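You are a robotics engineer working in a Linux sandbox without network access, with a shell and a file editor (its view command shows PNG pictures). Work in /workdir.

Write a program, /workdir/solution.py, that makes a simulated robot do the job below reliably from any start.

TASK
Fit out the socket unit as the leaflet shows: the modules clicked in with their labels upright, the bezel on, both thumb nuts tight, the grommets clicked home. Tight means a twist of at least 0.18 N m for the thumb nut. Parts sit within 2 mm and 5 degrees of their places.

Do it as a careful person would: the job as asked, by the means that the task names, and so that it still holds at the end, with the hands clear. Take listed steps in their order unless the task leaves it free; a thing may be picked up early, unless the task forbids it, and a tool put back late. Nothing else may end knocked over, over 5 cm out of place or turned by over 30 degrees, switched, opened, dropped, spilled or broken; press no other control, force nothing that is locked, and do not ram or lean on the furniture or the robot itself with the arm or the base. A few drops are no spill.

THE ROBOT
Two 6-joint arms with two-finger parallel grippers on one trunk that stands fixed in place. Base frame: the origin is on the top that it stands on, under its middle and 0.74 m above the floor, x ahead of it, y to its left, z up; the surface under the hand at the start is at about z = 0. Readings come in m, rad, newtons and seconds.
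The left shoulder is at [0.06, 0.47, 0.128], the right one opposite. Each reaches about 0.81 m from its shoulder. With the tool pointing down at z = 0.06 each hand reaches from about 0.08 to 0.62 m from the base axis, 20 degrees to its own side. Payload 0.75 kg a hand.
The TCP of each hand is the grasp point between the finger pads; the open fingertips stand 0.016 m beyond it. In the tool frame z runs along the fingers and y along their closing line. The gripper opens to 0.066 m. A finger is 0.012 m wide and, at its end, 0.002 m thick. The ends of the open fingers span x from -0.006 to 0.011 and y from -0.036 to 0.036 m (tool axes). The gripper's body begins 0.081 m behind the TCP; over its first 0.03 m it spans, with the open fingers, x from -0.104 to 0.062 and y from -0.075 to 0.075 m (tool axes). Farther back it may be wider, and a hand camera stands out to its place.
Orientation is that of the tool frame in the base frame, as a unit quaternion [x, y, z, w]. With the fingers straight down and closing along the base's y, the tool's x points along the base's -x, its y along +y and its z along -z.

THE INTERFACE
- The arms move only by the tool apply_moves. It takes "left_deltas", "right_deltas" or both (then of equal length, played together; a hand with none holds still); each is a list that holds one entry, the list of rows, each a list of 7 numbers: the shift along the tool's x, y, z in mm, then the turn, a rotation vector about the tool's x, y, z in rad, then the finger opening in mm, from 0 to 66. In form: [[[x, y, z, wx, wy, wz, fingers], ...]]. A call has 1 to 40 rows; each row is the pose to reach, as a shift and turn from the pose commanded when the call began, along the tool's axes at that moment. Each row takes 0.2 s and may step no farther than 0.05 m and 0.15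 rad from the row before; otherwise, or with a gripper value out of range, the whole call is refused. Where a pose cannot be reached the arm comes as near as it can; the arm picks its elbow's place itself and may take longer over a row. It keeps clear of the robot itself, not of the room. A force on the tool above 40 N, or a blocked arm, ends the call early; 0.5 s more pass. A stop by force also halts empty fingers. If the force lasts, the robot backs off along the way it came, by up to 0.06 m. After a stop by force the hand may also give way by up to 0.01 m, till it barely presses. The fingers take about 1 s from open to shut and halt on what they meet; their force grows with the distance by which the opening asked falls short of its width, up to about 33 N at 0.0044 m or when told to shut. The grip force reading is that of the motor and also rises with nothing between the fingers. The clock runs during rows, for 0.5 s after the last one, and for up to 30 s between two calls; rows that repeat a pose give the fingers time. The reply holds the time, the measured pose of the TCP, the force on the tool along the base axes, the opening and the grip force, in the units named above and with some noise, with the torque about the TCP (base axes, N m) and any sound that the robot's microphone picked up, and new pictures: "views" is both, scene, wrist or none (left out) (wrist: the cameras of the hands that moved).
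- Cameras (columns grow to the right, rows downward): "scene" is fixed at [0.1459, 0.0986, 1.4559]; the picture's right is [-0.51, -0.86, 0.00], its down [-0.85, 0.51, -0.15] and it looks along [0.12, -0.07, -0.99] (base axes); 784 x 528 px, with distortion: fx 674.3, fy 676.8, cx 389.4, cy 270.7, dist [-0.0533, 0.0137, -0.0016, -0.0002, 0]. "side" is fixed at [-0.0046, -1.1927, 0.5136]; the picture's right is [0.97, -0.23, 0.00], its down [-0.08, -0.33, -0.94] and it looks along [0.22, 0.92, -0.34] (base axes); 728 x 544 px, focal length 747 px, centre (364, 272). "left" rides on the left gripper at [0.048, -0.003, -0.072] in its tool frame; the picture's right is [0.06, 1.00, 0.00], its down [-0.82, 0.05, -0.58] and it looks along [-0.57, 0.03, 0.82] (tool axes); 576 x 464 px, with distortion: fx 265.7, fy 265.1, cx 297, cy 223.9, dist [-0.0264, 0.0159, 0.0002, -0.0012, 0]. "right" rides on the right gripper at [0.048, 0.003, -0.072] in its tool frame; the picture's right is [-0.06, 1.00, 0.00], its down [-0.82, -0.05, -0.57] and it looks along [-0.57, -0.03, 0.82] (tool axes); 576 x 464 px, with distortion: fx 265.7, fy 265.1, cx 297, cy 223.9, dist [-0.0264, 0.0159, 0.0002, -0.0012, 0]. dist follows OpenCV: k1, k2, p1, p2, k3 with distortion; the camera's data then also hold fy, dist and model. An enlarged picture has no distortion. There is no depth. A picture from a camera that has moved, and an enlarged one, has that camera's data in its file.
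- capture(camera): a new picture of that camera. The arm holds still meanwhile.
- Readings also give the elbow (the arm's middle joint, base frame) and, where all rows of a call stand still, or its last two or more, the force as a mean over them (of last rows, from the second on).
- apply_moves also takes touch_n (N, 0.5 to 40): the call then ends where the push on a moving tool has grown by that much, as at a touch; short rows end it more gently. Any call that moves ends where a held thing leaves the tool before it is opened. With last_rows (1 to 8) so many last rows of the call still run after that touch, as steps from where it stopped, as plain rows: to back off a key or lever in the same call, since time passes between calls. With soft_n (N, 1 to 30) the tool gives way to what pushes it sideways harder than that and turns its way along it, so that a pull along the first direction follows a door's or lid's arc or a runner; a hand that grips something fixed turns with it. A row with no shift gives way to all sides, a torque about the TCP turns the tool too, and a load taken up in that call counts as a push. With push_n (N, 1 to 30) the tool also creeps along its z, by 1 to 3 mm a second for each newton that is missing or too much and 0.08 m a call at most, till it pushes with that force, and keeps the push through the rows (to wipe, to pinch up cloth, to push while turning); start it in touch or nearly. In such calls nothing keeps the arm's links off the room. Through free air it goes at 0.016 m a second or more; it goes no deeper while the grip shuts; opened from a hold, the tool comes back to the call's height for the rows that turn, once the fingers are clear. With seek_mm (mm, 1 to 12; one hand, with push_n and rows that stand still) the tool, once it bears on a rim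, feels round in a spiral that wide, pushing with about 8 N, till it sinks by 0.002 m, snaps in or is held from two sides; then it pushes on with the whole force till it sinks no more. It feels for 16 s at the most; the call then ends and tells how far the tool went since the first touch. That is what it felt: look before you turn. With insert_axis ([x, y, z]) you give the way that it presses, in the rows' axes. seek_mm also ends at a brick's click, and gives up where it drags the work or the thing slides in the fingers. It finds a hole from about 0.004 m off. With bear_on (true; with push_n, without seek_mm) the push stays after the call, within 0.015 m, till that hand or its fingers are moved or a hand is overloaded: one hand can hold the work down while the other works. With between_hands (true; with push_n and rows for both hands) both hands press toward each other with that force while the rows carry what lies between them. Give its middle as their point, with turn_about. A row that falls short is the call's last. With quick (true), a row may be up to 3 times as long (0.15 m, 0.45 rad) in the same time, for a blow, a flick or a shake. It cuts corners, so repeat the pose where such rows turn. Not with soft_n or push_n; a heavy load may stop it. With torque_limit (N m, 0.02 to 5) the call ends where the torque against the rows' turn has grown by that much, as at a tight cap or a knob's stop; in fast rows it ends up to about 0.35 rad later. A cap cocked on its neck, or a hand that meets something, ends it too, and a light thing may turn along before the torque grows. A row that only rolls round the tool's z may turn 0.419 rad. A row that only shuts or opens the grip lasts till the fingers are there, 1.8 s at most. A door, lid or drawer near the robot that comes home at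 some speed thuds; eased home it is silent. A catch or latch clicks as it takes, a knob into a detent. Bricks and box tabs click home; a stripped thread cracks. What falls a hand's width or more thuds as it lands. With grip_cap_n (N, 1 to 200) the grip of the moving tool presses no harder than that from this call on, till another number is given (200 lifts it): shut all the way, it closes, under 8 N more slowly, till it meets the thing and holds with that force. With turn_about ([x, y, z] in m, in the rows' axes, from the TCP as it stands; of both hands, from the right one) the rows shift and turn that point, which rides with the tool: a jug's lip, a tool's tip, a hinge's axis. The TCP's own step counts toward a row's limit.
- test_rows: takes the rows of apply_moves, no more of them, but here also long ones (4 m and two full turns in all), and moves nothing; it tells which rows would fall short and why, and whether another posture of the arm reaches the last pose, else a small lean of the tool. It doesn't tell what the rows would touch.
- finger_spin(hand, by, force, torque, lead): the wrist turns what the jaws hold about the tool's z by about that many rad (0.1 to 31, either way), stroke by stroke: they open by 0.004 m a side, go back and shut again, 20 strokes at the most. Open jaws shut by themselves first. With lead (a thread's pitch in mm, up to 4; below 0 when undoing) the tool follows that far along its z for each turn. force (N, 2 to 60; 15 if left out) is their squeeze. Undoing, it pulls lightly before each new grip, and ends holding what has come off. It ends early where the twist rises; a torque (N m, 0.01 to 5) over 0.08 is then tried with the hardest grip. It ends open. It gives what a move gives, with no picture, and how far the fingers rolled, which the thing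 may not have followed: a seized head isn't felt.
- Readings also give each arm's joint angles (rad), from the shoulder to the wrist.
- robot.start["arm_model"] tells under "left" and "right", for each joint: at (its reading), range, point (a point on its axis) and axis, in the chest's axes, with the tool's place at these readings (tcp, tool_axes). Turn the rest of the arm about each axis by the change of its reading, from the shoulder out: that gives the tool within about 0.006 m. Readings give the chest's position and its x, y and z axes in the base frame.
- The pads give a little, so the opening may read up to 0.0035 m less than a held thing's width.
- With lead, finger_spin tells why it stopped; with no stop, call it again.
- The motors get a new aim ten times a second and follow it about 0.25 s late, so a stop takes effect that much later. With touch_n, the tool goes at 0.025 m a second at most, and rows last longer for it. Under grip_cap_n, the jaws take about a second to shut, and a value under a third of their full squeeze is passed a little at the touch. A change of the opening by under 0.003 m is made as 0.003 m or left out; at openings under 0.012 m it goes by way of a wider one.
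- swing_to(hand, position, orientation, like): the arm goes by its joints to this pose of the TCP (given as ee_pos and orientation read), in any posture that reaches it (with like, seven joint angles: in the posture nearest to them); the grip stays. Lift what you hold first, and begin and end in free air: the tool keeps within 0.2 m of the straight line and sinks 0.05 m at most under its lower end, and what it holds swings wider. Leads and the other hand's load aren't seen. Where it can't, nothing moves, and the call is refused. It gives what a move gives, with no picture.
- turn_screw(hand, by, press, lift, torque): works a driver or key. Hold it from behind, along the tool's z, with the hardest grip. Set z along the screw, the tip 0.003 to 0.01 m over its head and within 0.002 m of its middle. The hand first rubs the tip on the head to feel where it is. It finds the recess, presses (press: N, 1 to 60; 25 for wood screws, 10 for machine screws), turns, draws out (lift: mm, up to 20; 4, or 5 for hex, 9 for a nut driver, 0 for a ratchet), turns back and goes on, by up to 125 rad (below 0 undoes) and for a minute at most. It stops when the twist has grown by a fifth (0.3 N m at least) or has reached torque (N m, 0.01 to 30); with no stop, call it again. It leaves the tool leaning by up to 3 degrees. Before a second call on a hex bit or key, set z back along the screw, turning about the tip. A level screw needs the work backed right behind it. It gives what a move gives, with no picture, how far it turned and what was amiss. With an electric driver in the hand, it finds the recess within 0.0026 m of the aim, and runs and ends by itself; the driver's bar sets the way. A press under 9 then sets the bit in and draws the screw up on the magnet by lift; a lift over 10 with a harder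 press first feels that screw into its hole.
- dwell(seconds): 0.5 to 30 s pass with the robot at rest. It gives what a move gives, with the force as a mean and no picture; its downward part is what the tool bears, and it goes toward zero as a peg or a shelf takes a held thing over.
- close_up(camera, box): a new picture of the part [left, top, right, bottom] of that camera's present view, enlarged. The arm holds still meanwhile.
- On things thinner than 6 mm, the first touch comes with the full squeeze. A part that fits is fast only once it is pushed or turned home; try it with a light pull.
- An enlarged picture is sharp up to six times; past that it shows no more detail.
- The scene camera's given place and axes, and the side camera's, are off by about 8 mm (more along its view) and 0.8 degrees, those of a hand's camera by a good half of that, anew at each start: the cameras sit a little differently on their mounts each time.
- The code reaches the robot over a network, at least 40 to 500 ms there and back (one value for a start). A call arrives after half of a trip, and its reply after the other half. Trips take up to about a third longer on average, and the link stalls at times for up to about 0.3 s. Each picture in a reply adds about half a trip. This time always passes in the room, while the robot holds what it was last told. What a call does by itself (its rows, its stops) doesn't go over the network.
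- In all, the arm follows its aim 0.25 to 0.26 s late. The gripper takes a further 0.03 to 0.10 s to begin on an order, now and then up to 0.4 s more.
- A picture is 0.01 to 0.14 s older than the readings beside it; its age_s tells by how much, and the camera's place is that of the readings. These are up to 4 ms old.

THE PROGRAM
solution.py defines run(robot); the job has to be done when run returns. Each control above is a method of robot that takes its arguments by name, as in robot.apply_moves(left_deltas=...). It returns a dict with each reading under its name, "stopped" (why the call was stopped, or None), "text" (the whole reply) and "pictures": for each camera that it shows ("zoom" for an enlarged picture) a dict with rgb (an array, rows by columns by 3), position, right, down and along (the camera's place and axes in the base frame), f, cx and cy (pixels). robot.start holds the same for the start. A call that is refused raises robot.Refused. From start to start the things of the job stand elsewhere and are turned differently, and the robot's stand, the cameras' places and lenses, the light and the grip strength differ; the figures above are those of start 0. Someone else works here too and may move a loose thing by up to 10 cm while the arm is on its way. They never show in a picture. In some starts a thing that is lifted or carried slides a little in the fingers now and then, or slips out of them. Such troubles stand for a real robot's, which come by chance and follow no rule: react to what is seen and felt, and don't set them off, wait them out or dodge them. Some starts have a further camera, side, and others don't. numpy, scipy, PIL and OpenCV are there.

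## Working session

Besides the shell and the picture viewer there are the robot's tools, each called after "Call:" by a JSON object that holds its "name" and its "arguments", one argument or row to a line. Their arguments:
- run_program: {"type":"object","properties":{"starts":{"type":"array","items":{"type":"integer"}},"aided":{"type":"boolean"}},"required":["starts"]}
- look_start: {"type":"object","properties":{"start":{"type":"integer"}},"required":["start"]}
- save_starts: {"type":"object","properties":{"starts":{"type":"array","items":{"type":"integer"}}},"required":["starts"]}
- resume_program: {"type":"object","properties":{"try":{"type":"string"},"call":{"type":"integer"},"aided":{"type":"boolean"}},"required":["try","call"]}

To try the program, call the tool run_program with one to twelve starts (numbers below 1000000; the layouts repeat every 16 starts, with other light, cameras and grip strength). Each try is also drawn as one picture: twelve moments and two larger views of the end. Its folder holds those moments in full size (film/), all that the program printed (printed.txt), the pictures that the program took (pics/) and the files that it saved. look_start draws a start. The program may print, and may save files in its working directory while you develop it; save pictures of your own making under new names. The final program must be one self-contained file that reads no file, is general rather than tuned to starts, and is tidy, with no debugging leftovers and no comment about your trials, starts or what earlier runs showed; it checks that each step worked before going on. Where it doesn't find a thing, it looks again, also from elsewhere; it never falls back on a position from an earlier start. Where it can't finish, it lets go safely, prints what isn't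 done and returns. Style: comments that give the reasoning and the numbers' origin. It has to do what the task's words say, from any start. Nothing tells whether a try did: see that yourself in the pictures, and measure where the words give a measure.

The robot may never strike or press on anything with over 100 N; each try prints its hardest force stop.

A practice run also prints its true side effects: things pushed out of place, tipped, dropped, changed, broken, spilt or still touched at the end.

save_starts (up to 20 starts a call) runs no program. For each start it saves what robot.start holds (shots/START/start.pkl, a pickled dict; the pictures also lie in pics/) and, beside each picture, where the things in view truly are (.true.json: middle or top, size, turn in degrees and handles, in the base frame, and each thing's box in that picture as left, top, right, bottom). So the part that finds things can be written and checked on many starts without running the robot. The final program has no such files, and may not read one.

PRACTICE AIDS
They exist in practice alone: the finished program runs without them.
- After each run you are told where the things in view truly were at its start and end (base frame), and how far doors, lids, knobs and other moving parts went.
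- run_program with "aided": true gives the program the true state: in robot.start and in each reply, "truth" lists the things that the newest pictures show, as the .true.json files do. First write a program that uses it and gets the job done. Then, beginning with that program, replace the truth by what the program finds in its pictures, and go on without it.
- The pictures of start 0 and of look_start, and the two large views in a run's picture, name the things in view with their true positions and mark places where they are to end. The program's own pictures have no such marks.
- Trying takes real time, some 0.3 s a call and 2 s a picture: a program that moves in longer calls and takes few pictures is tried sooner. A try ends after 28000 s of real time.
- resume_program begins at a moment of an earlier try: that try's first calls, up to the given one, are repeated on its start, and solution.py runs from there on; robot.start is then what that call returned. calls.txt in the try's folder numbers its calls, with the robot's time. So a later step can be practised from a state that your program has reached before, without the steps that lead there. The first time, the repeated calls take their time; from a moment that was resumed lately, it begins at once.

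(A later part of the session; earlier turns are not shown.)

```bash
cd /workdir; cat exp/devkit.py; echo ------; cat exp/full.py; echo ------; cat exp/jam.py; echo -----; cat exp/drop.py
```

```text
# ================================================================ development only
import threading, os, sys, time, pickle
np.set_printoptions(precision=2, suppress=True, linewidth=200)
def watchdog(sec):
    def f():
        threading.Event().wait(sec); print('WATCHDOG', flush=True); os._exit(3)
    threading.Thread(target=f, daemon=True).start()
class Spy:
    """Logs every call."""
    def __init__(s, robot):
        s._r = robot; s.first = s.start = robot.start; s.before = 0; s.Refused = robot.Refused; s.log = []; s.truth = {}; s.note(robot.start); s.t0=time.time(); s.spent={}
    def note(s, r):
        for t in r.get('truth') or []: s.truth.setdefault(t['name'], []); 
        names = {t['name'] for t in r.get('truth') or []}
        s.latest = r.get('truth') or getattr(s, 'latest', [])
    def __getattr__(s, name):
        f = getattr(s._r, name)
        def call(**k):
            t = time.time(); r = f(**k); s.note(r); dt=time.time()-t
            a=s.spent.setdefault(name,[0,0.]); a[0]+=1; a[1]+=dt
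            s.log.append((name, k, {a: b for a, b in r.items() if a not in ('pictures',)}, dt)); return r
        return call
def brief(r):
    keep=[l for l in r['text'].split('\n') if not re.match(r'(left|right)[_ ]|chest|t:',l)]
    return ' / '.join(keep)[:600]
def truth_pose_errors(b, truth):
    out=[]
    for th in b.loose():
        if th.pose is None: out.append(th.name[:8]+':LOST'); continue
        w=th.name.split(); key=w[1] if w[0] in('first','second','blue','yellow') else w[0]
        c=[t for t in truth if key in t['name'] and t['name']!='bezel rest']
        d=min((norm(np.array(t['centre'][:2])-th.middle()[:2]) for t in c),default=-1e-3)
        out.append('%.0f'%(d*1000))
    return ' '.join(out)
def keep(b,name='state.pkl'):
    d=dict(arms=[dict((k,v) for k,v in a.__dict__.items() if k in('offsets','mount','given_mount','learnt','aim','asked','gains','hold','adrift'))|dict(load=a.load and a.load.name,grasp=a.load and a.load.kind.grasps.index(a.grasp)) for a in b.arms],
           scene=(b.scene.fix,b.scene.gains),things=[dict((k,v) for k,v in t.__dict__.items() if k not in('kind','shape','tried')) for t in [b.housing]+b.parts],
           scenery=[([LEAFLET,CARTON,REST].index(t.kind),t.pose) for t in b.scenery],start=dict(b.robot.first),calls=len(b.robot.log)+b.robot.before)
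    pickle.dump(d,open(name,'wb'))
def revive(robot,path,cls):
    d=pickle.load(open(path,'rb')); now=robot.start; robot.start=robot.first=d['start']; robot.before=d['calls']; b=cls(robot)
    for t,v in zip([b.housing]+b.parts,d['things']): t.__dict__.update(v)
    r=robot.dwell(seconds=.5) if hasattr(robot,'_r') else None
    for a,v in zip(b.arms,d['arms']):
        a.__dict__.update(v); a.load=next((p for p in b.parts if p.name==v['load']),None)
        if a.load: a.grasp=a.load.kind.grasps[v.get('grasp') or 0]
        if r: a.read(r)
        if a.asked>1: a.asked*=MM
    b.scene.fix,b.scene.gains=d['scene']
    for k,p in d['scenery']: t=Thing('scenery',[LEAFLET,CARTON,REST][k]); t.pose=p; b.scenery.append(t)
    b.housing.shape=b.assembly()
    return b

DBG=dict(n=0,on=True,loud=False)
def snap(view,shape,T,label,others=(),size=320):
    DBG['n']+=1
    v=view.around(carry(T,shape.middle),norm(shape.corners-shape.middle).max()+.005,1e9); sc=size/max(v.rgb.shape)
    im=cv2.resize((255*(v.rgb[...,::-1]/255.)**.7).astype('u1'),None,fx=sc,fy=sc,interpolation=cv2.INTER_AREA if sc<1 else cv2.INTER_CUBIC)
    for u in v.project(carry(T,shape.points[v.shows(shape,T,shape.points,others)])): cv2.circle(im,tuple(np.round(((u+.5)*sc-.5)*8).astype(int).tolist()),7,(0,0,255),-1,cv2.LINE_AA,3)
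    cv2.putText(im,'%d %s'%(DBG['n'],label),(2,14),0,.45,(255,255,255)); cv2.imwrite('dbg%03d.jpg'%DBG['n'],im)
_refine,_fit_near=refine,fit_near
def refine(views,shape,T,doubt,expected=None,others=(),*a,**k):
    fit=_refine(views,shape,T,doubt,expected,others,*a,**k); who=sys._getframe(1).f_code.co_name
    if who not in('fit_near','sight_housing','survey','track','<genexpr>','<listcomp>') and DBG['on']:
        snap(views[0],shape,fit.pose,'%s %.2f'%(who,fit.support),others)
        if DBG['loud']: print('   ',DBG['n'],who,'%.2f'%fit.support,gap(T,fit.pose)*np.r_[[1000]*3,[57.3]*3])
    return fit
_track=track
def track(view,shape,T,doubt,others=(),starts=()):
    fit=_track(view,shape,T,doubt,others,starts); who=sys._getframe(1).f_code.co_name
    if DBG['on']: snap(view,shape,fit.pose,'%s %.2f'%(who,fit.support),others)
    if DBG['loud']: print('   ',DBG['n'],who,'%.2f'%fit.support,gap(T,fit.pose)*np.r_[[1000]*3,[57.3]*3])
    return fit
def fit_near(view,thing,poses,radius,others,*a):
    r=_fit_near(view,thing,poses,radius,others,*a); who=sys._getframe(1).f_code.co_name
    if who=='fit_lying': who='lying' if not a else 'askew'
    if who not in('undisturbed','<genexpr>','spot','lying') or (who=='undisturbed' and r[0]<SURE) or (who=='lying' and r[0]>.45):
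        snap(view,thing.shape,r[1],'%s %.2f'%(who,r[0]),others)
        if DBG['loud']: print('   ',DBG['n'],who,thing.name,'%.2f'%r[0],gap(thing.pose,r[1])*np.r_[[1000]*3,[57.3]*3] if thing.pose is not None else carry(r[1],thing.shape.middle)*1000)
    return r
def sound(r):
    return ' '.join(l for l in r['text'].split('\n') if not re.match(r'(left|right)[_ ]|chest|t:|truth|picture',l))[:300]

_out=[]
def P(*a):
    if not _out: _out.append(open('out.txt','w'))
    print(*[round(x,4) if isinstance(x,float) else x for x in a],file=_out[0],flush=True)
def print(*a,_p=print,**k):
    if 'file' in k or not DBG.get('quiet'): return _p(*a,**k)
    P(*a)
------
_run=run
_fit=Fitter.fit
_survey=Fitter.survey
def stamp(b): return 'call %d t=%.0f wall=%.0f cpu=%.0f'%(len(b.robot.log)+b.robot.before,max(a.reply['t'] for a in b.arms),time.time()-b.robot.t0,time.process_time())
def survey(b):
    _survey(b); P('== survey',stamp(b),[[round(float(m),1) for m in v] for v in b.misses.values()],[t.name for t in b.loose() if t.pose is None],len(b.scenery)); keep(b,'state_s.pkl')
def fit(b,part):
    _fit(b,part); P('==',part.name,part.fitted,stamp(b)); keep(b,'state%d.pkl'%b.parts.index(part))
Fitter.survey,Fitter.fit=survey,fit
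def print(*a,_p=print,**k):
    if 'file' not in k and not str(a[0]).startswith(' '): DBG['quiet']=False; _p(*a,flush=True); DBG['quiet']=True
    return _p(*a,**k)
def run(robot):
    watchdog(5400); robot=Spy(robot); DBG['quiet']=DBG['loud']=True
    try: _run(robot)
    finally: pickle.dump(robot.log,open('log.pkl','wb'))
------
import random as _r
JAM=set()
_line_up,_plug_in=Fitter.line_up,Fitter.plug_in
def line_up(b,arm,same):
    tool=_line_up(b,arm,same); part=arm.load; b.jam=False
    if part.name in JAM or _r.random()<.2: JAM.add(part.name); return tool
    JAM.add(part.name); b.jam=True; a=_r.uniform(0,6.28); d=shift(np.array([np.cos(a),np.sin(a),0])*_r.uniform(2.5,6)*MM)
    P('JAM',part.name,d[:2,3]*1000); arm.line(d@tool(part.kind.entry+3*MM))
    return lambda lift: d@tool(lift)
def plug_in(b,arm,same):
    b.jam=False
    try: _plug_in(b,arm,same)
    except Mishap as m:
        if not(b.jam and arm.load and _r.random()<.5): raise
        part=arm.load; P('LETGO',part.name,m,'call',len(b.robot.log)); b.release(arm,8*MM); part.seat=part.seat@same; b.lodge(part,part.kind.perch); arm.line(raised(arm.pose,35*MM))
Fitter.line_up,Fitter.plug_in=line_up,plug_in
def run(robot):
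    watchdog(6500); robot=Spy(robot); DBG['quiet']=DBG['loud']=True; _r.seed(int(robot.start['left_ee_pos'][0]*1e4)+SEED)
    try:
        b=Fitter(robot); b.survey(); res=[]
        for p in b.parts:
            if time.time()-robot.t0>4000: break
            n=len(robot.log); b.fit(p); res.append('%s%d'%('+' if p.fitted else 'FAIL',len(robot.log)-n))
            if not p.fitted:
                b.leave()
                if p is b.bezel: break
        b.leave(); DBG['quiet']=False; sys.stdout.write(' '.join(res)+'\n')
    finally: pickle.dump(robot.log,open('log.pkl','wb'))
def print(*a,**k):
    if 'file' in k: return __builtins__['print'](*a,**k) if isinstance(__builtins__,dict) else __builtins__.print(*a,**k)
    P(*a)
SEED=0
-----
import random as _r
DROP=dict(count=None,done=set(),part=None)
_rows=Arm.play_rows
def play_rows(a,rows,aim,**o):
    moving=np.abs(np.array(rows)[:,:3]).max()>8 and not o
    if a.load and moving and a.asked==0:
        if DROP['part'] is not a.grasp:
            DROP['part']=a.grasp; DROP['count']=_r.choice([0,1,1,1,1,1,2,2,3]) if a.load.name not in DROP['done'] and _r.random()<.75 else None
        if DROP['count'] is not None:
            DROP['count']-=1
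            if DROP['count']<0:
                DROP['count']=None; DROP['done'].add(a.load.name); n=_r.randrange(max(1,len(rows)-4),len(rows)+1) if _r.random()<.4 else _r.randrange(1,len(rows)+1)
                w=min(66,a.opening/MM+7); R=[[float(v) for v in (*r,0 if k<n-2 else w)] for k,r in enumerate(rows[:n])]; R.append(R[-1])
                r=a.robot.apply_moves(**{a.name+'_deltas':[R]}); a.read(r)
                a.read(a.robot.apply_moves(**{a.name+'_deltas':[[[0,0,0,0,0,0,0]]]})); a.lose_aim()
                P('DROPPED',a.load.name,n,len(rows),carry(a.pose,TIPS)*1000,'call',len(a.robot.log))
                raise Mishap('dropped')
    return _rows(a,rows,aim,**o)
Arm.play_rows=play_rows
_release=Handler.release
def release(b,arm,gape): _release(b,arm,gape); DROP['part']=None
Handler.release=release
def run(robot):
    watchdog(6500); robot=Spy(robot); DBG['quiet']=DBG['loud']=True; _r.seed(int(robot.start['left_ee_pos'][0]*1e4)+SEED)
    try:
        b=Fitter(robot); b.survey(); res=[]
        for p in b.parts:
            if time.time()-robot.t0>4800: break
            n=len(robot.log); b.fit(p); DROP['part']=None; res.append('%s%s%d'%('D' if p.name in DROP['done'] else '-','+' if p.fitted else 'FAIL',len(robot.log)-n))
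            if not p.fitted:
                b.leave()
                if p is b.bezel: break
        b.leave(); DBG['quiet']=False; sys.stdout.write(' '.join(res)+'\n')
    finally: pickle.dump(robot.log,open('log.pkl','wb'))
def print(*a,**k):
    if 'file' in k: return __builtins__['print'](*a,**k) if isinstance(__builtins__,dict) else __builtins__.print(*a,**k)
    P(*a)
SEED=0
```

```bash
cd /workdir; cat src/i_do.py src/j_run.py
```

```text
# ---------------------------------------------------------------- handling the parts

def read_face(view, part):
    """Turn an upright module's pose the way its face shows, for its outline doesn't tell."""
    def darkest(x, y, z):
        """The darker tones in a square of 7 mm round a point of the face."""
        grid = np.array([(x + dx, y + dy, z) for dx in np.arange(-3.5, 4, 0.5) for dy in np.arange(-3.5, 4, 0.5)])
        return np.percentile(sample(view.tones(), view.project(carry(part.pose, grid * MM))).max(axis=-1), 12)

    if part.kind is MAINS:
        # The pin holes lie 10 mm from the middle, 4 mm down in the recess, and belong along x.
        right, wrong = ((darkest(x, y, -4) + darkest(-x, -y, -4)) / 2 for x, y in ((10, 0), (0, 10)))
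        angle = np.pi / 2
    elif part.kind.colour in LABELLED:
        # The port lies about 7 mm from the middle, and the label farther out on the other side.
        right, wrong, angle = darkest(0, -7, 0), darkest(0, 7, 0), np.pi
    else:
        right, wrong, angle = 0, 1, 0
    P('   face', part.name, float(right), float(wrong))
    if wrong < right:
        part.pose = part.pose @ turn(Z * angle)
    part.known = abs(right - wrong) > 0.2


class Handler(Bench):
    """Takes parts up and sets them down."""

    def measure(self, arm, thing):
        """A close look with a hand's camera; the scene camera may have been 15 mm off."""
        view = arm.look(thing.around(0.015))
        others, settled = self.solids(thing), thing.kind.settled(thing.pose)
        score, pose = fit_near(view, thing, swivelled(thing, settled, range(-8, 9, 4)), 0.02, others)
        if score < 0.72:        # from afar, one way of lying can be taken for another
            place = self.relief(but=thing).drape(thing.middle() * (1, 1, 0) + Z * LOW)
            score, pose = max((score + 0.02, pose), fit_lying(view, thing, place, others), key=SCORE)
        if score < SURE:
            thing.lose()
            raise Mishap(f"the {thing.name} isn't where it was")
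        thing.pose = pose
        # A small part that stands askew is set down first, for it may well swivel as it is pulled free.
        if pose[2, 2] > 0.9 and (thing.kind is BEZEL or not thing.kind.askew(pose)):
            read_face(view, thing)

    def take(self, part):
        for _ in range(4):
            choice = Plan(self, part).taking()
            if not choice:
                part.lose()
                self.hunt(part)
                raise Mishap(f"no way was found to take the {part.name} to its place")
            arm, grasp, way = choice
            before, opening = part.kind.settled(part.pose), min(grasp.width + GAPE, WIDE)
            part.tried[arm, grasp] += 0.7
            arm.asked = opening
            self.travel(arm, raised(self.way_out(part) @ part.pose @ way, HOVER))
            if not self.undisturbed():
                part.tried.clear()
                raise Mishap("something has been moved")
            self.measure(arm, part)
            tool, ideal, out = part.pose @ way, part.kind.settled(part.pose) @ way, self.way_out(part)
            planned, now = awkwardness(arm, self.relief(but=part), out @ np.array([before @ way, ideal]), opening)
            if norm(gap(before, part.pose)[3:]) < 0.2 and now < planned + REGRASP and arm.allows(ideal, opening):
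                break
            part.tried[arm, grasp] -= 0.6
        else:
            raise Mishap(f"the {part.name} can't be taken")
        arm.line(raised(out @ out @ tool, 0.6 * HOVER))
        arm.line(tool)
        arm.settle(tool, 1.2 * MM)
        beside = (inv(arm.pose) @ tool)[0, 3]       # the fingers centre it along y, but not along x
        arm.grip(0)
        arm.load, arm.grasp, arm.hold = part, grasp, shift(X * beside) @ inv(grasp.pose)
        part.pose = ideal @ inv(grasp.pose)
        P('   grip', arm.opening, grasp.width)
        if not arm.holds():
            raise Mishap(f"the fingers missed the {part.name}")
        if out[:3, 3].any():
            arm.line(raised(out @ out @ tool, 5 * MM))
        arm.line(raised(out @ out @ tool, HOVER))
        self.inspect(arm)
        return arm

    def inspect(self, arm, view=None, least=0.0):
        """How the part lies in the fingers: the pads set it square, but it can slide and swivel on them.

        Unless its face has moved in the picture by the least distance given, it counts as not having stirred.
        """
        part, pose = arm.load, arm.pose @ arm.hold
        view = view or arm.look(part.around(0.01, pose))
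        pads = arm.pose @ shift(TIPS - Z * 4 * MM)
        starts = [pads @ shift(0, 0, slide * MM) @ turn(Y * swivel * DEG) @ inv(pads) @ pose
                  for slide, swivel in ((3, 0), (-3, 0), (0, 10), (0, -10), (0, 22), (0, -22))]
        # Of the bezel's ends only the far one shows, edge-on; along its rail it was seen better before the grasp.
        along = 0.15 if part.kind is BEZEL else 3
        fit = track(view, part.shape, pose, doubt([along, 1.5, 3], [0.7, 5, 0.7], arm.pose), (), starts)
        if fit.support < 0.3:
            raise Mishap(f"the {part.name} doesn't lie in the fingers as it should")
        if norm(view.project(fit.pose[:3, 3]) - view.project(pose[:3, 3])) >= least * view.scale(pose[:3, 3]):
            arm.hold = inv(arm.pose) @ fit.pose

    def release(self, arm, gape):
        arm.load.pose, arm.load = arm.pose @ arm.hold, None
        arm.grip(arm.grasp.width + gape)

    def set_down(self, arm, spot):
        part = arm.load
        self.travel(arm, raised(spot, HOVER) @ inv(arm.hold))
        self.inspect(arm)
        tool = spot @ inv(arm.hold)
        arm.line(raised(tool, 8 * MM))
        arm.settle(raised(tool, 8 * MM), 1.5 * MM)
        # The height is right to a millimetre, and aimed 3 mm deeper, the soft arm presses with about 10 N.
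        arm.line(raised(tool, -3 * MM), step=6 * MM, free=False)
        P('   set down', gap(tool, arm.pose) * 1000, arm.force)
        self.release(arm, GAPE)
        part.pose = part.kind.rested(part.pose)
        arm.line(raised(tool, HOVER))


def roll_range(arm, relief):
    """The angles between which the wrist can roll from where it is, with the hand's body clear."""
    angles = np.arange(-2.8, 2.85, 0.1)
    points, ranks = hand_points(round(arm.asked / MM))
    poses = arm.chain.pose(np.array([(*arm.q[:5], angle) for angle in angles]) + arm.offsets)
    for rank in (4, 3):         # next to the stand's pole, the smaller margin has to do
        blocked = angles[relief.spare(poses, points[ranks == 3], rank) < 0]
        low = max([-2.8, *(blocked[blocked < arm.q[5] - 0.2] + 0.1)])
        high = min([2.8, *(blocked[blocked > arm.q[5] + 0.2] - 0.1)])
        if high - low > 1.5:
            break
    return low, high


def twist_tight(arm, limit):
    """Turn a held nut on in small steps; tells whether it got tight, or else still runs free.

    On a free nut it reads up to 0.1 N m, from the wrist's friction and noise, so 0.32 is asked
    of it where 0.18 is needed. A seated nut's twist grows by 0.03 N m a step, but it dips
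    for some steps where the fingers slide off one of the nut's ridges.
    """
    twists = [0.0]
    while arm.aim[5] < limit and len(twists) < 25 and (
            np.mean(twists[-2:]) > 0.02 * min(len(twists) - 3, 6) - 0.03 or np.sum(np.array(twists) > 0.13) > 1):
        arm.roll(arm.aim[5] + 0.04)
        twists.append(arm.twist)
        if np.mean(twists[-2:]) > 0.32:
            P('   twists', np.array(twists))
            return True
    P('   twists', np.array(twists))
    return False


class Fitter(Handler):
    """Fits the parts one by one."""

    def track_housing(self, arm, view, spread):
        """The housing's fit near its known pose, within so many millimetres and a quarter as many degrees."""
        housing = self.housing
        starts = [shift(2.5 * MM * side * axis) @ housing.pose for axis in (X, Y, Z) for side in (-1, 1)]
        return track(view, housing.shape, housing.pose, doubt([spread] * 3, [spread / 4] * 3), arm.burden(), starts)

    def measure_housing(self, arm):
        view, housing = arm.look(), self.housing
        score, pose = fit_near(view, housing, swivelled(housing, housing.pose, (0, -2, 2)), 0.012, arm.burden())
        if score < 0.6:     # what lies across a bay misleads the search by colours, but leaves the edges
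            fit = self.track_housing(arm, view, 2.5)
            score, pose = max((score, pose), (fit.support, fit.pose), key=SCORE)
        if score < SURE - 0.05:
            housing.lose()
            raise Mishap("the housing isn't where it was")
        housing.pose = pose

    def sight(self, arm):
        """One picture shows both the part in the fingers and the housing round its place."""
        housing, part = self.housing, arm.load
        place = (housing.pose @ part.seat)[:3, 3]
        view = arm.look(np.vstack([cube(place, 0.04), part.around(0.005, arm.pose @ arm.hold)]))
        # The bays' dark edges can pass for a module's foot; a true slide moves its face by 0.7 mm or more.
        self.inspect(arm, view, least=0.6 * MM)
        fit = self.track_housing(arm, view, 1.2)
        if fit.support < 0.35:
            raise Mishap("the housing isn't where it was")
        housing.pose = fit.pose

    def line_up(self, arm, same):
        """Bring the part to 3 mm over its hole; gives the tool's pose for any height over the seat."""
        seat, entry = arm.load.seat @ same, arm.load.kind.entry

        def tool(lift):
            return self.housing.pose @ raised(seat, lift) @ inv(arm.hold)

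        self.travel(arm, tool(entry + 35 * MM))
        self.measure_housing(arm)
        # At 13 mm it is still above the caps next to it, between which it has 2 mm of room.
        for lift, within in ((entry + 13 * MM, 1.5 * MM), (entry + 3 * MM, 0.7 * MM)):
            for _ in range(3):
                arm.line(tool(lift))
                arm.settle(tool(lift), within)
                self.sight(arm)
                if arm.miss(tool(lift)) < within + 1 * MM:
                    break
            P('   lined', lift, arm.settle(tool(lift), within))
        return tool

    def lower(self, arm, tool, lift):
        """Aim the tool at that height; gives the height that it has truly reached."""
        arm.line(tool(lift), step=5 * MM, free=False)
        P('   lower', lift, gap(tool(0), arm.pose) * 1000, arm.force)
        return gap(tool(0), arm.pose)[2]

    def lodge(self, part, lift, fitted=False):
        part.lift, part.fitted = lift, fitted
        self.housing.shape = self.assembly()

    def dislodge(self, part, pose):
        """It isn't in its place after all, but at that pose or, with None, somewhere near."""
        part.lose((self.housing.pose @ part.seat)[:3, 3])
        part.pose, part.clicked = pose, False
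        self.lodge(part, None)

    def plug_in(self, arm, same):
        """Bring a part into its bay or hole, or onto its studs, as far as it goes with no force."""
        part = arm.load
        entry, clicks = part.kind.entry, arm.clicks
        tool = self.line_up(arm, same)
        part.known = False      # after a knock, the camera can't be trusted to tell how it lies in the fingers
        # A nut's bore has 0.2 mm of room and next to no lead-in, so it always has to be felt for.
        lift = self.lower(arm, tool, entry + 1 * MM if part.kind is NUT else entry - 8 * MM)
        if lift > entry - 3 * MM:
            arm.seek()
            offset = gap(tool(0), arm.pose)[:3]
            lift, self.housing.pose = offset[2], shift(offset * (0.5, 0.5, 0)) @ self.housing.pose
            P('   seek', offset * 1000, arm.force, sound(arm.reply))
        if lift > entry - 3 * MM or not arm.holds():
            raise Mishap(f"the {part.name} met the rim of its place")
        # The fingertips stay above the caps; a part that clicks comes to rest at 11 to 14 mm anyway.
        tips = carry(tool(0), np.vstack(finger_prisms(arm.opening)))[:, 2].min() - self.housing.pose[2, 3]
        deepest = CAP - tips if part.kind is BEZEL else max(CAP + 2 * MM - tips, 11 * MM)
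        if lift > deepest + 1 * MM:
            self.lower(arm, tool, deepest)
        # A part that has caught on something swivels or slides in the fingers while the hand goes on.
        self.inspect(arm)
        corners = carry(inv(self.housing.pose @ part.seat @ same) @ arm.pose @ arm.hold, part.shape.corners)
        P('   in', (corners - part.shape.corners)[:, 2].max() * 1000)
        # Let go less than 9 mm deep in its bay, a module can tip and wedge itself.
        if (corners - part.shape.corners)[:, 2].max() > min(entry - 2 * MM, 21 * MM):
            raise Mishap(f"the {part.name} has caught on its way in")
        self.release(arm, 8 * MM)
        part.seat = part.seat @ same
        self.lodge(part, part.kind.perch)
        arm.line(raised(arm.pose, 35 * MM))
        part.clicked = arm.clicks > clicks

    def proud(self, arm, part):
        """Look how far a part that has been put in stands over its seat."""
        seat = self.housing.pose @ part.seat
        view = arm.look(part.around(0.02, seat))
        others = placed(self.housing.pose, self.assembly(but=part).solids)
        fits = [refine([view], part.shape, raised(seat, lift * MM), doubt([0.7, 0.7, 3], [1, 1, 1]), None, others,
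                       np.array([1.5, 0.8, 0.4, 0.2]) * MM) for lift in np.arange(0, part.kind.entry / MM - 2, 5.5)]
        P('   proud', np.array([(f.support, gap(seat, f.pose)[2] * 1000) for f in fits]).ravel())
        fit = max(fits, key=lambda fit: fit.support)
        score = rating(view, part.shape, fit, others, 1800)
        if score < 0.6 and part.kind.entry > 25 * MM:       # a module may have tipped by up to 30 degrees
            tilts = itertools.product(range(-30, 31, 10), range(-20, 21, 10), (-10, 0, 10))
            poses = [seat @ shift(-Z * CAP) @ turn(np.multiply(tilt, DEG)) @ shift(Z * (CAP + lift * MM))
                     for tilt in tilts for lift in (16, 26)]
            better, pose = fit_near(view, part, poses, 0.005, others, 6)
            if better > max(score + 0.1, SURE) and norm(gap(seat, pose)[3:]) > 5 * DEG:
                self.dislodge(part, pose)
                raise Mishap(f"the {part.name} stands askew in its bay")
        # An empty bay has much the same outline as a cap, so the colour has to be there too.
        if fit.support < 0.4 or hue_share(view, part.shape, fit.pose, others) < 0.15:
            self.dislodge(part, None)
            raise Mishap(f"the {part.name} isn't in its place")
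        self.lodge(part, gap(seat, fit.pose)[2])
        return part.lift

    def approach(self, part):
        """Bring the upright fingers of the arm with the easier reach over a part that has been put in.

        Gives that arm, and its tool's pose for any height of the fingertips over the seated part's top.
        """
        pushes, relief = part.kind.pushes, self.relief()
        tools = self.housing.pose @ raised(part.seat, part.lift + 8 * MM) @ np.array([push.pose for push in pushes])
        costs = [awkwardness(arm, relief, tools, pushes[0].width) + 0.5 * norm(arm.pose[:3, 3] - tools[0, :3, 3])
                 + 0.1 * np.abs(arm.joints(tools)[:, 5] - arm.q[5]) + [part.tried[arm, push] for push in pushes]
                 + 10 * max(norm((tools[0, :3, 3] - arm.chain.shoulder)[:2]) - 0.45, 0) for arm in self.arms]
        if np.min(costs) == np.inf:
            raise Mishap(f"the {part.name} is out of reach")
        a, k = np.unravel_index(np.argmin(costs), np.shape(costs))
        arm = self.arms[a]
        part.tried[arm, pushes[k]] += 0.4

        def tool(lift):
            return self.housing.pose @ raised(part.seat, lift) @ pushes[k].pose

        arm.asked = pushes[k].width
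        self.travel(arm, tool(70 * MM))
        self.measure_housing(arm)
        self.proud(arm, part)
        return arm, tool

    def confirm(self, arm, tool, part, felt):
        """A part counts as fitted when it was felt to be so, and is then seen to be down."""
        arm.line(tool(70 * MM))
        self.lodge(part, 0.0 if felt else part.lift)
        self.measure_housing(arm)
        # The camera reads heights up to 2.5 mm high, where the bevels' edges mislead it.
        if self.proud(arm, part) < 3.5 * MM and felt:
            self.lodge(part, 0.0, fitted=True)

    def press(self, part):
        """Click a part home. The click comes at 18 to 35 N as read; one more push after it seats the part fully."""
        arm, tool = self.approach(part)
        clicks, firm = arm.clicks, False
        arm.line(tool(part.lift + 5 * MM))
        arm.settle(tool(part.lift + 5 * MM), 1 * MM)
        with contextlib.suppress(Mishap):
            self.lower(arm, tool, part.lift - 3 * MM)
            for force in range(13, 40, 3):
                firm, part.clicked = force > 24, part.clicked or arm.clicks > clicks
                arm.bear(tool(gap(tool(0), arm.pose)[2]), force)
                P('   press', arm.name, force, gap(tool(0), arm.pose) * 1000, arm.force, sound(arm.reply))
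                if part.clicked or arm.force[2] > 34.5:
                    break
        part.clicked |= arm.clicks > clicks
        height = gap(tool(0), arm.pose)[2]
        if part.clicked and height < 3 * MM:
            arm.line(tool(70 * MM))
            self.lodge(part, 0.0, fitted=True)
        else:
            self.confirm(arm, tool, part, part.clicked or (firm and height < 2 * MM))

    def tighten(self, part):
        """Run a nut down its six turns in fast strokes of the wrist, then tighten it in small steps."""
        arm, tool = self.approach(part)
        work = tool(-9 * MM) @ shift(TIPS * X)      # 5 mm above the bezel, the wrist's axis on the stud
        arm.line(work)
        arm.settle(work, 1 * MM)
        low, high = roll_range(arm, self.relief())
        # Aimed at the middle of their friction, the other joints let the nut lead the hand.
        rest = arm.joints(work) - arm.play(arm.q)[0]
        tight, seated, turned = False, True, 0.0
        while not tight and turned < 10 * 2 * np.pi:
            if arm.adrift:
                arm.swing(arm.q)
            arm.send([np.r_[rest[:5], arm.aim[5]]])
            arm.roll(low)
            # A fast stroke stops late, so there the fingers hold lightly and slip before the thread can strip.
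            arm.grip(0, grip_cap_n=200 if seated else 9)
            if arm.opening < 22 * MM:
                raise Mishap(f"the fingers missed the {part.name}")
            if seated:
                tight, seated = twist_tight(arm, high), False
            else:
                with contextlib.suppress(Mishap):
                    arm.roll(high, torque_limit=0.08)
                seated = bool(arm.reply["stopped"]) or arm.twist > 0.12
            turned += max(arm.q[5] - low, 1)
            P('   stroke', gap(work, arm.pose)[:3] * 1000, arm.force, arm.opening, arm.twist, arm.q[5], low, high, sound(arm.reply))
            arm.grip(part.kind.pushes[0].width, grip_cap_n=200)
        arm.roll(arm.joints(work)[5])
        self.confirm(arm, tool, part, tight)

    def check_bezel(self, part):
        """Once it is on both studs, they guide it past the caps, and it drops the last 7 mm by itself."""
        self.confirm(*self.approach(part), part, True)
        if part.lift > 6 * MM:      # it lies on the caps, and has to be taken anew
            self.dislodge(part, self.housing.pose @ raised(part.seat, part.lift))

    def advance(self, part):
        """The next step for this part, from where it now is."""
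        arm = next((arm for arm in self.arms if arm.load is part), None)
        if part.lift is not None:
            return {NUT: self.tighten, BEZEL: self.check_bezel}.get(part.kind, self.press)(part)
        arm = arm or self.take(part)
        same, spot = Plan(self, part).bringing(arm)
        P(part.name, arm.name, arm.grasp.yaw, arm.grasp.lean, arm.grasp.flip, None if spot is None else spot[:3, 3])
        if spot is None:
            self.plug_in(arm, same)
        else:
            self.set_down(arm, spot)

    def dropped(self, arm):
        """A part that was lost right over its place may have fallen into it, so it is looked for there first."""
        part, pose, arm.load = arm.load, arm.pose @ arm.hold, None
        if self.housing.pose is not None and norm(gap(self.housing.pose @ part.seat, pose)[:2]) < 12 * MM:
            self.lodge(part, part.kind.perch)
        else:
            part.lose(pose[:3, 3])

    def recover(self):
        """After a mishap: feel what the hands still hold, and lift them clear."""
        for arm in self.arms:
            with contextlib.suppress(Mishap, self.robot.Refused):
                if arm.load:
                    arm.grip(0)
                    if not arm.holds():
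                        self.dropped(arm)
                if not arm.load and arm.asked == 0:
                    arm.grip(arm.opening + GAPE, grip_cap_n=200)
            with contextlib.suppress(Mishap, self.robot.Refused):
                if arm.pose[2, 3] < 0.13:
                    arm.line(raised(arm.pose, 45 * MM))

    def fit(self, part):
        for _ in range(18):
            try:
                self.find([self.housing, part])
                if self.housing.pose is None or part.pose is None:
                    print(f"The {part.name if part.pose is None else self.housing.name} wasn't found.")
                    break
                self.advance(part)
            except (Mishap, self.robot.Refused) as mishap:
                print(f"Trying anew: {mishap}.")
                self.recover()
            if part.fitted:
                break

    def leave(self):
        """Put down what the hands still hold, and take them clear of the work."""
        for arm in self.arms:
            with contextlib.suppress(Mishap, self.robot.Refused):
                if arm.load:
                    self.set_down(arm, arm.load.pose)
            if arm.load:        # then it is lowered where it is, till it touches
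                with contextlib.suppress(Mishap, self.robot.Refused):
                    arm.line(raised(arm.pose, -arm.pose[2, 3]), step=8 * MM, free=False, touch_n=10)
                with contextlib.suppress(Mishap, self.robot.Refused):
                    self.release(arm, GAPE)
            self.recover()
            with contextlib.suppress(Mishap, self.robot.Refused):
                self.park(arm)


def run(robot):
    fitter = Fitter(robot)
    try:
        fitter.survey()
        # The leaflet's steps build on each other, so none is begun unless those before it are done.
        for part in fitter.parts:
            fitter.fit(part)
            if not part.fitted:
                break
    except (Mishap, robot.Refused) as mishap:
        print(f"Giving up: {mishap}.")
    fitter.leave()
    left = [part.name for part in fitter.parts if not part.fitted]
    print("Not done: " + ", ".join(left) + "." if left else "The socket unit is fitted out.")
```

```bash
cd /workdir; cat src/g_bench.py
```

```text
# ---------------------------------------------------------------- finding things

LOW = 14 * MM       # about the height of a loose part's middle
NEAR = 0.6          # the hands' cameras see things from nearer than this, the scene camera from farther
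SCORE = operator.itemgetter(0)
TABLE = np.stack(np.meshgrid(np.arange(-0.1, 0.68, 0.004), np.arange(-0.68, 0.68, 0.004), [LOW],
                             indexing="ij"), axis=-1)[:, :, 0]
SURE = 0.53         # a fit's rating is above 0.6 on the thing itself, and below 0.4 on others


def likely_places(view, kind, ground, others):
    """Places on a grid that stand out by the kind's colour, the likeliest first."""
    colours = sample(view.rgb, view.project(ground))
    share, wood = (colour_map(colours, name) * (view.margin(ground) > 0) for name in (kind.colour, "wood"))
    # What is on the table has wood round it, unless it lies on one of the low things there.
    backing = np.maximum(2 * cv2.blur(wood, (25, 25)), ground[..., 2] > 0.02) * (ground[..., 2] < 0.09)
    response = (cv2.blur(share, (5, 5)) - cv2.blur(share, (21, 21))) * np.minimum(backing, 1)
    places = []
    for _ in range(60):
        row, column = np.unravel_index(response.argmax(), response.shape)
        if response[row, column] < 0.08 or len(places) == 5:
            break
        clear = view.clear(ground[row, column][None], [*view.blockers, *others], -5 * MM)[0]
        places += [ground[row, column]] if clear else []
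        cv2.circle(response, (int(column), int(row)), 8 if clear else 4, 0, -1)
    return places


def fit_near(view, thing, poses, radius, others, tries=3):
    """The best fit of a thing near one of these poses: its rating and its pose."""
    shape = thing.shape
    size = norm(shape.corners - shape.middle).max()
    middle = carry(poses[0], shape.middle)
    scale, small, near = np.clip(60 / size, 600, 1800), size < 0.05, view.depth(middle) < NEAR
    alone = small and middle[2] < 0.04
    others = [planes for planes in others if view.hides(planes, middle, size + radius)]
    found = [T for _, T in search(view, shape, poses, radius, others, scale, alone)[:tries]]
    # Edges that lie close together can be mixed up, so narrower rounds from other distances follow.
    starts = [(T, 2) for T in found] + [(shift(depth * MM * view.pose[:3, 2]) @ T, 1)
                                        for T in found[:1] for depth in (0, -3, 3)]
    best = (0.0, poses[0])
    for k, (T, width) in enumerate(starts):
        if k >= len(found) and not 0.35 < best[0] < 0.75:
            break
        if near and thing.kind.askew(T):
            fit = refine([view], shape, T, doubt([8] * 3, [15] * 3), None, others, np.geomspace(2 * width, 0.2, 9) * MM)
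        else:
            # It rests on the table, so only a camera's errors make it seem tilted or at another height.
            # From afar, the size of a small thing tells next to nothing about its height.
            tilt, rise = 0.2 if small else 0.6, 0.2 if small and not near else 3
            fit = refine([view], shape, T, doubt([5, 5, rise], [tilt, tilt, 5]), thing.kind.rested(T), others,
                         np.geomspace(width, 0.2, 5) * MM)
        best = max(best, (rating(view, shape, fit, others, scale, alone), fit.pose), key=SCORE)
    return best


def fit_lying(view, thing, place, others):
    """A part near a place of the grid, in any of its ways to rest or, seen from close by, askew."""
    kind, best = thing.kind, (0.0, None)
    for rest in kind.rests if place[2] < 0.02 else ():
        poses = [shift(*place[:2], 0) @ T for T in kind.headings(rest, 10)]
        best = max(best, fit_near(view, thing, poses, 0.028, others), key=SCORE)
    if best[0] < 0.68 and view.depth(place) < NEAR:
        # With so many poses to choose from, a wrong one fits better too.
        score, pose = fit_near(view, thing, [shift(place - Z * LOW) @ T for T in kind.tumbled()], 0.02, others, 8)
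        if abs(carry(pose, thing.shape.middle)[2] - place[2]) < 0.03:
            best = max(best, (score - 0.08, pose), key=SCORE)
    return best


def swivelled(thing, pose, angles):
    """A pose turned by each of some angles (degrees) about the upright through the thing's middle."""
    middle = carry(pose, thing.shape.middle)
    return [shift(middle) @ turn(Z * a * DEG) @ shift(-middle) @ pose for a in angles]


def fit_anywhere(view, thing, middle, radius, others=()):
    """A large thing, looked for at all headings within a radius of a point."""
    poses = [shift(*middle, 0) @ T for T in thing.kind.headings(thing.kind.rests[0], 5)]
    poses = [T for T in poses if view.shows(thing.shape, T, thing.shape.points).sum() > 0.3 * len(thing.shape.points)]
    found = search(view, thing.shape, poses, radius, scale=300) if poses else []
    return max((fit_near(view, thing, swivelled(thing, T, (0, -3, 3)), 0.025, others) for _, T in found[:4]),
               key=SCORE, default=(0.0, None))


class Bench:
    """What is known of the table, and the moves and looks that keep it up to date."""

    def __init__(self, robot):
        self.robot = robot
        self.scene = Camera(robot, "scene")
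        self.arms = [Arm(robot, "left"), Arm(robot, "right")]
        self.housing = Thing("housing", HOUSING)
        self.parts = parts_list()
        self.bezel = next(part for part in self.parts if part.kind is BEZEL)
        self.scenery = []
        self.ends = [0.55, -0.55]

    def loose(self):
        """The things that lie on the table by themselves."""
        held = [arm.load for arm in self.arms]
        return [self.housing] + [part for part in self.parts if part.lift is None and part not in held]

    def missing(self):
        return [thing for thing in self.loose() if thing.pose is None]

    def found(self, but=None):
        return [thing for thing in self.loose() + self.scenery if thing.pose is not None and thing is not but]

    def solids(self, but=None):
        return [planes for thing in self.found(but) for planes in thing.solids()]

    def assembly(self, but=None):
        """The shape of the housing with all that has been put into it; a loose part's edges aren't to be trusted."""
        shape = HOUSING.shape
        for part in self.parts:
            if part.lift is not None and part is not but:
                covers = part is self.bezel
                shape = shape.joined(part.shape, raised(part.seat, part.lift), part.fitted or covers, covers)
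        return shape

    def relief(self, but=None):
        prisms = [carry(thing.pose, prism) for thing in self.found(but) for prism in thing.shape.prisms]
        # Walls may stand at the table's ends, so the hands stay near the span of the shoulders and the parts.
        ys = [thing.middle()[1] for thing in self.loose() if thing.pose is not None]
        self.ends = max([self.ends[0]] + [y + 0.1 for y in ys]), min([self.ends[1]] + [y - 0.1 for y in ys])
        return Relief(STAND + prisms, *self.ends)

    def way_out(self, part):
        """The shift that takes a part out from under the fitted bezel, which juts out by up to 6 mm."""
        corners = carry(inv(self.housing.pose) @ part.pose, part.shape.corners)
        under = BEZEL.shape.corners.max(axis=0)[:2] + 2 * MM - np.abs(corners[:, :2]).min(axis=0)
        if self.bezel.lift is None or corners[:, 2].mean() > 0 or under.min() < 0:
            return np.eye(4)
        return shift(self.housing.pose[:3, under.argmin()] * np.sign(corners[0, under.argmin()]) * 6 * MM)

    # ------------------------------------------------------------ travel

    def travel(self, arm, T):
        """Take the tool to T by the lowest of several ways that clears everything, load included."""
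        for other in self.arms:
            if other is not arm:
                self.park(other)
        self.route(arm, arm.joints(T))

    def route(self, arm, goal):
        if arm.adrift:
            arm.swing(arm.q)
        relief = self.relief()
        points, ranks = hand_points(round(max(arm.opening, arm.asked) / MM))
        if arm.load:
            load = carry(arm.hold, np.vstack([outline(prism, 12 * MM) for prism in arm.load.shape.prisms]))
            points, ranks = np.vstack([points, load]), np.r_[ranks, np.full(len(load), 2)]

        def lifted(q, height):
            T = raised(arm.chain.pose(q + arm.offsets), height)
            for _ in range(12):         # higher up the reach is shorter, so draw in till it is enough
                if reachable(arm, arm.joints(T)):
                    return arm.joints(T)
                T[:2, 3] += (hub[:2, 3] - T[:2, 3]) * 0.15
            return q

        hub = shift(0.3, 0.5 * arm.chain.shoulder[1], 0.22) @ DOWN
        ways = [[]] + [[lifted(arm.q, h), lifted(goal, h)] for h in (0.03, 0.06, 0.1, 0.16)]
        # A turn of the wrist that sweeps too near something is made over the middle of the arm's own side.
        ways += [[way[0], *(np.r_[arm.joints(hub)[:5], q[5]] for q in way), way[1]] for way in ways[2:]]
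        best = None
        for way in ways:
            stops = [arm.q, *way, goal]
            legs = [way_between(a, b) for a, b in zip(stops, stops[1:])]
            path = np.vstack(legs)
            poses = arm.chain.pose(np.stack([(np.vstack([arm.q, path[:-1]]) + path) / 2, path], axis=1) + arm.offsets)
            # Near its ends and straight above them a way may be tight; between, it has to keep wide margins.
            ends = np.minimum(norm(path - arm.q), norm(path - goal)) < 0.12
            between = ~ends
            if way:
                ends[-len(legs[-1]):], between[-len(legs[-1]):] = True, False
                ends[:len(legs[0]) - 1] = between[:len(legs[0])] = False       # nothing is safer than going up
            spare = min(relief.spare(poses[chosen].reshape(-1, 4, 4), points, margins).min(initial=1)
                        for chosen, margins in ((ends, 0), (between, ranks + 1)))
            if best is None or spare > best[0]:
                best = (spare, path)
            if spare > 0.008:
                break
        if best[0] < -0.02:
            raise Mishap(f"the {arm.name} arm has no clear way")
        arm.follow(best[1])

    def parking(self, arm):
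        """High over its own base, an arm hides little and is out of the other one's way."""
        return arm.joints(shift(0.21, 0.96 * arm.chain.shoulder[1], 0.33) @ DOWN)

    def park(self, arm):
        if norm(arm.q - self.parking(arm)) > 0.2:
            self.route(arm, self.parking(arm))

    # ------------------------------------------------------------ looking

    def overview(self, points=None):
        view = self.scene.look(points)
        view.blockers = [planes for arm in self.arms for planes in arm.shadow()]
        return view

    def spot(self, thing, wide, look, ground=TABLE):
        """Look for a thing in a wide view, and check the likeliest places in enlarged ones."""
        others = self.solids(thing)
        if thing.kind in (HOUSING, BEZEL):
            score, pose = fit_anywhere(wide, thing, (0.28, 0.0), 0.38)
            if score > SURE - 0.05:
                score, pose = fit_near(look(thing.around(0.02, pose)), thing, [pose], 0.01, others)
            thing.pose = pose if score > SURE else None
            if thing.pose is not None and thing is self.bezel and self.housing.pose is not None:
                # From afar its height can't be told; if it has fallen onto the housing, it lies on the caps.
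                if norm(gap(self.housing.pose, pose)[:2]) < 0.09:
                    sight = wide.pose[:3, 3] - pose[:3, 3]
                    thing.pose = shift(sight * (HOUSING_TOP + 2 * CAP - pose[2, 3]) / sight[2]) @ pose
            return
        best, solids = SURE, others + STAND_SOLIDS
        for place in likely_places(wide, thing.kind, ground, solids):
            score, pose = fit_lying(look(cube(place, 0.045)), thing, place, others)
            if score > best and thing.has_room(pose, solids):
                best, thing.pose = score, pose
            if best > 0.62:
                return

    def look_at(self, target, worth):
        """Bring a hand's camera to the best of some postures that face a point; worth rates a View."""
        relief = self.relief()
        options = [(arm, q) for arm in self.arms if not arm.load for q in lookouts(arm, target, relief, 300, 0.6)[:15]]
        if not options:
            raise Mishap("no hand can look there")
        arm, q = max(options, key=lambda option: worth(option[0].frame(option[1])))
        arm.asked = WIDE
        self.travel(arm, arm.chain.pose(q + arm.offsets))
        return arm

    def second_look(self, thing, eye):
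        """What only looks like the thing from one side doesn't seem to be at the same place from another."""
        others, points = self.solids(thing), carry(thing.pose, thing.shape.points)
        arm = self.look_at(thing.middle(), lambda view: view.open_to(points, others).mean()
                           + 4 * min(norm(view.pose[:3, 3] - eye), 0.12))
        score, pose = fit_near(arm.look(thing.around(0.015)), thing, [thing.pose], 0.008, others)
        return score > SURE + 0.03 and norm(gap(thing.pose, pose)[:3]) < 12 * MM

    def hunt(self, thing):
        """Look with the hands' cameras: first round where it was last, and where the scene camera can't see."""
        solids, ground = self.solids() + STAND_SOLIDS, self.relief().drape(TABLE)
        points = ground[::3, ::3].reshape(-1, 3)
        points = points[(points[:, 2] < 0.09) & (points[:, 0] > -0.03)]
        shades = solids + [planes for arm in self.arms for planes in arm.shadow()]
        hidden = ~self.scene.frame().clear(points, shades, -12 * MM)
        if thing.last is None:
            hopes = 0.03 + hidden
        else:
            hopes = (0.3 + hidden) / (1 + (norm((points - thing.last)[:, :2]) / 0.07) ** 3)
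        for _ in range(16):
            target = points[hopes.argmax()]
            near = np.flatnonzero(norm(points - target) < 0.16)
            with contextlib.suppress(Mishap):
                arm = self.look_at(target, lambda view: hopes[near] @ view.open_to(points[near], solids))
                hopes[near[arm.frame().open_to(points[near], solids)]] *= 0.15
                self.spot(thing, arm.look(), arm.look, ground)
                if thing.pose is not None and self.second_look(thing, arm.frame().pose[:3, 3]):
                    return
            hopes[norm(points - target) < 0.02] *= 0.3
            thing.pose = None

    def watch(self):
        """Look from above for all things whose places aren't known."""
        wide = self.overview()
        # Large things come first and dark ones last, when the modules' dark bodies are accounted for.
        for thing in sorted(self.missing(), key=lambda t: (t.kind not in (HOUSING, BEZEL), t.kind.colour == "dark")):
            self.spot(thing, wide, self.overview)
            thing.watched = thing.pose is not None

    def find(self, needed):
        """Look for what is missing; for what is needed, also under the parked arms, and then from close by."""
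        if self.missing():
            for arm in self.arms:
                self.park(arm)
            self.watch()
        for arm in self.arms:
            if set(needed) & set(self.missing()):
                self.travel(arm, shift(0.14, 0.45 * arm.chain.shoulder[1], 0.25) @ DOWN)
                self.watch()
        for thing in self.missing():
            if thing in needed:
                self.hunt(thing)

    def undisturbed(self):
        """Whether all that the scene camera can see is still in its place; what isn't counts as lost."""
        wide, calm = self.overview(), True
        for thing in self.loose():
            if not thing.watched:
                continue
            shape, others = thing.shape, self.solids(thing)
            around = carry(thing.pose, (shape.points - shape.middle) * 1.3 + shape.middle)
            if wide.open_to(around).mean() < 0.9:
                continue
            if fit_near(wide, thing, [thing.pose], 0.012, others)[0] < SURE:
                view = self.overview(thing.around(0.02))
                if fit_near(view, thing, swivelled(thing, thing.pose, (0, -5, 5)), 0.012, others)[0] < SURE - 0.05:
                    thing.lose()
                    calm = False
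        return calm

    # ------------------------------------------------------------ getting ready

    def survey(self):
        """Find the housing and what stands round the work, calibrate on the housing, find the parts."""
        for arm in self.arms:
            arm.swing(self.parking(arm))
        wide = self.overview()
        self.spot(self.housing, wide, self.overview)
        if self.housing.pose is None:
            raise Mishap("the housing wasn't found")
        self.map_scenery(wide)
        self.calibrate()
        # The scene camera's error is what makes the housing seem to be elsewhere.
        view = self.overview(self.housing.around(0.04))
        lever = np.eye(6)
        lever[:3, 3:] = np.cross(np.eye(3), self.housing.pose[:3, 3] - view.pose[:3, 3]).T
        _, pose = fit_near(view, self.housing, swivelled(self.housing, self.housing.pose, (0, -2, 2)), 0.04, ())
        seen = refine([view], HOUSING.shape, pose, lever @ doubt([8, 8, 12], [0.6] * 3) @ lever.T, self.housing.pose)
        self.scene.fix = self.housing.pose @ inv(seen.pose)
        self.map_scenery(self.overview())
        self.housing.watched = True
        self.find(self.parts)
        if self.bezel.pose is not None:
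            self.scenery.append(Thing("bezel rest", REST))
            self.scenery[-1].pose = level(self.bezel.pose, 14 * MM)

    def map_scenery(self, wide):
        """The leaflet and the two cartons along the table's far side."""
        self.scenery = []
        for kind, middle in ((LEAFLET, (0.62, 0.0)), (CARTON, (0.62, 0.4)), (CARTON, (0.62, -0.4))):
            thing = Thing("scenery", kind)
            score, thing.pose = fit_anywhere(wide, thing, middle, 0.25)
            self.scenery += [thing] if score > 0.45 else []

    def calibrate(self):
        """The hands truly lie up to 7 degrees from where they are read; the housing serves as a gauge."""
        sightings = {arm: [] for arm in self.arms}
        shape, housing = HOUSING.shape, level(self.housing.pose, HOUSING_TOP)

        def sight(arm, view, sure):
            fit = sight_housing(view, shape, housing, sure)
            fit.pose = inv(view.pose) @ fit.pose
            return [(view, fit)] if fit.support > 0.45 else []

        for arm in self.arms:
            for q in viewpoints(arm, housing, self.relief(), 9):
                sure = len(sightings[arm]) > 1
                with contextlib.suppress(Mishap):       # a picture from near there does as well
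                    self.travel(arm, arm.chain.pose(q + arm.offsets))
                sightings[arm] += sight(arm, arm.look(carry(housing, shape.corners * 1.1) if sure else None), sure)
                if sightings[arm]:
                    housing, _ = solve_calibration(sightings, housing)
            self.park(arm)
        # The first pictures were read with poor knowledge, so all are read again, and odd ones left out.
        for arm in self.arms:
            views, sightings[arm] = [view for view, _ in sightings[arm]], []
            for view in views:
                view.pose = arm.chain.pose(view.q + arm.offsets) @ arm.mount
                view.blockers = placed(view.pose @ inv(arm.mount), map(planes_of, finger_prisms(arm.opening)))
                sightings[arm] += sight(arm, view, True)
        housing, misses = solve_calibration(sightings, housing)
        sightings = {arm: [s for s, miss in zip(sightings[arm], misses[arm]) if miss < 2.5] for arm in self.arms}
        self.housing.pose, misses = solve_calibration(sightings, housing)
        self.misses = misses
```

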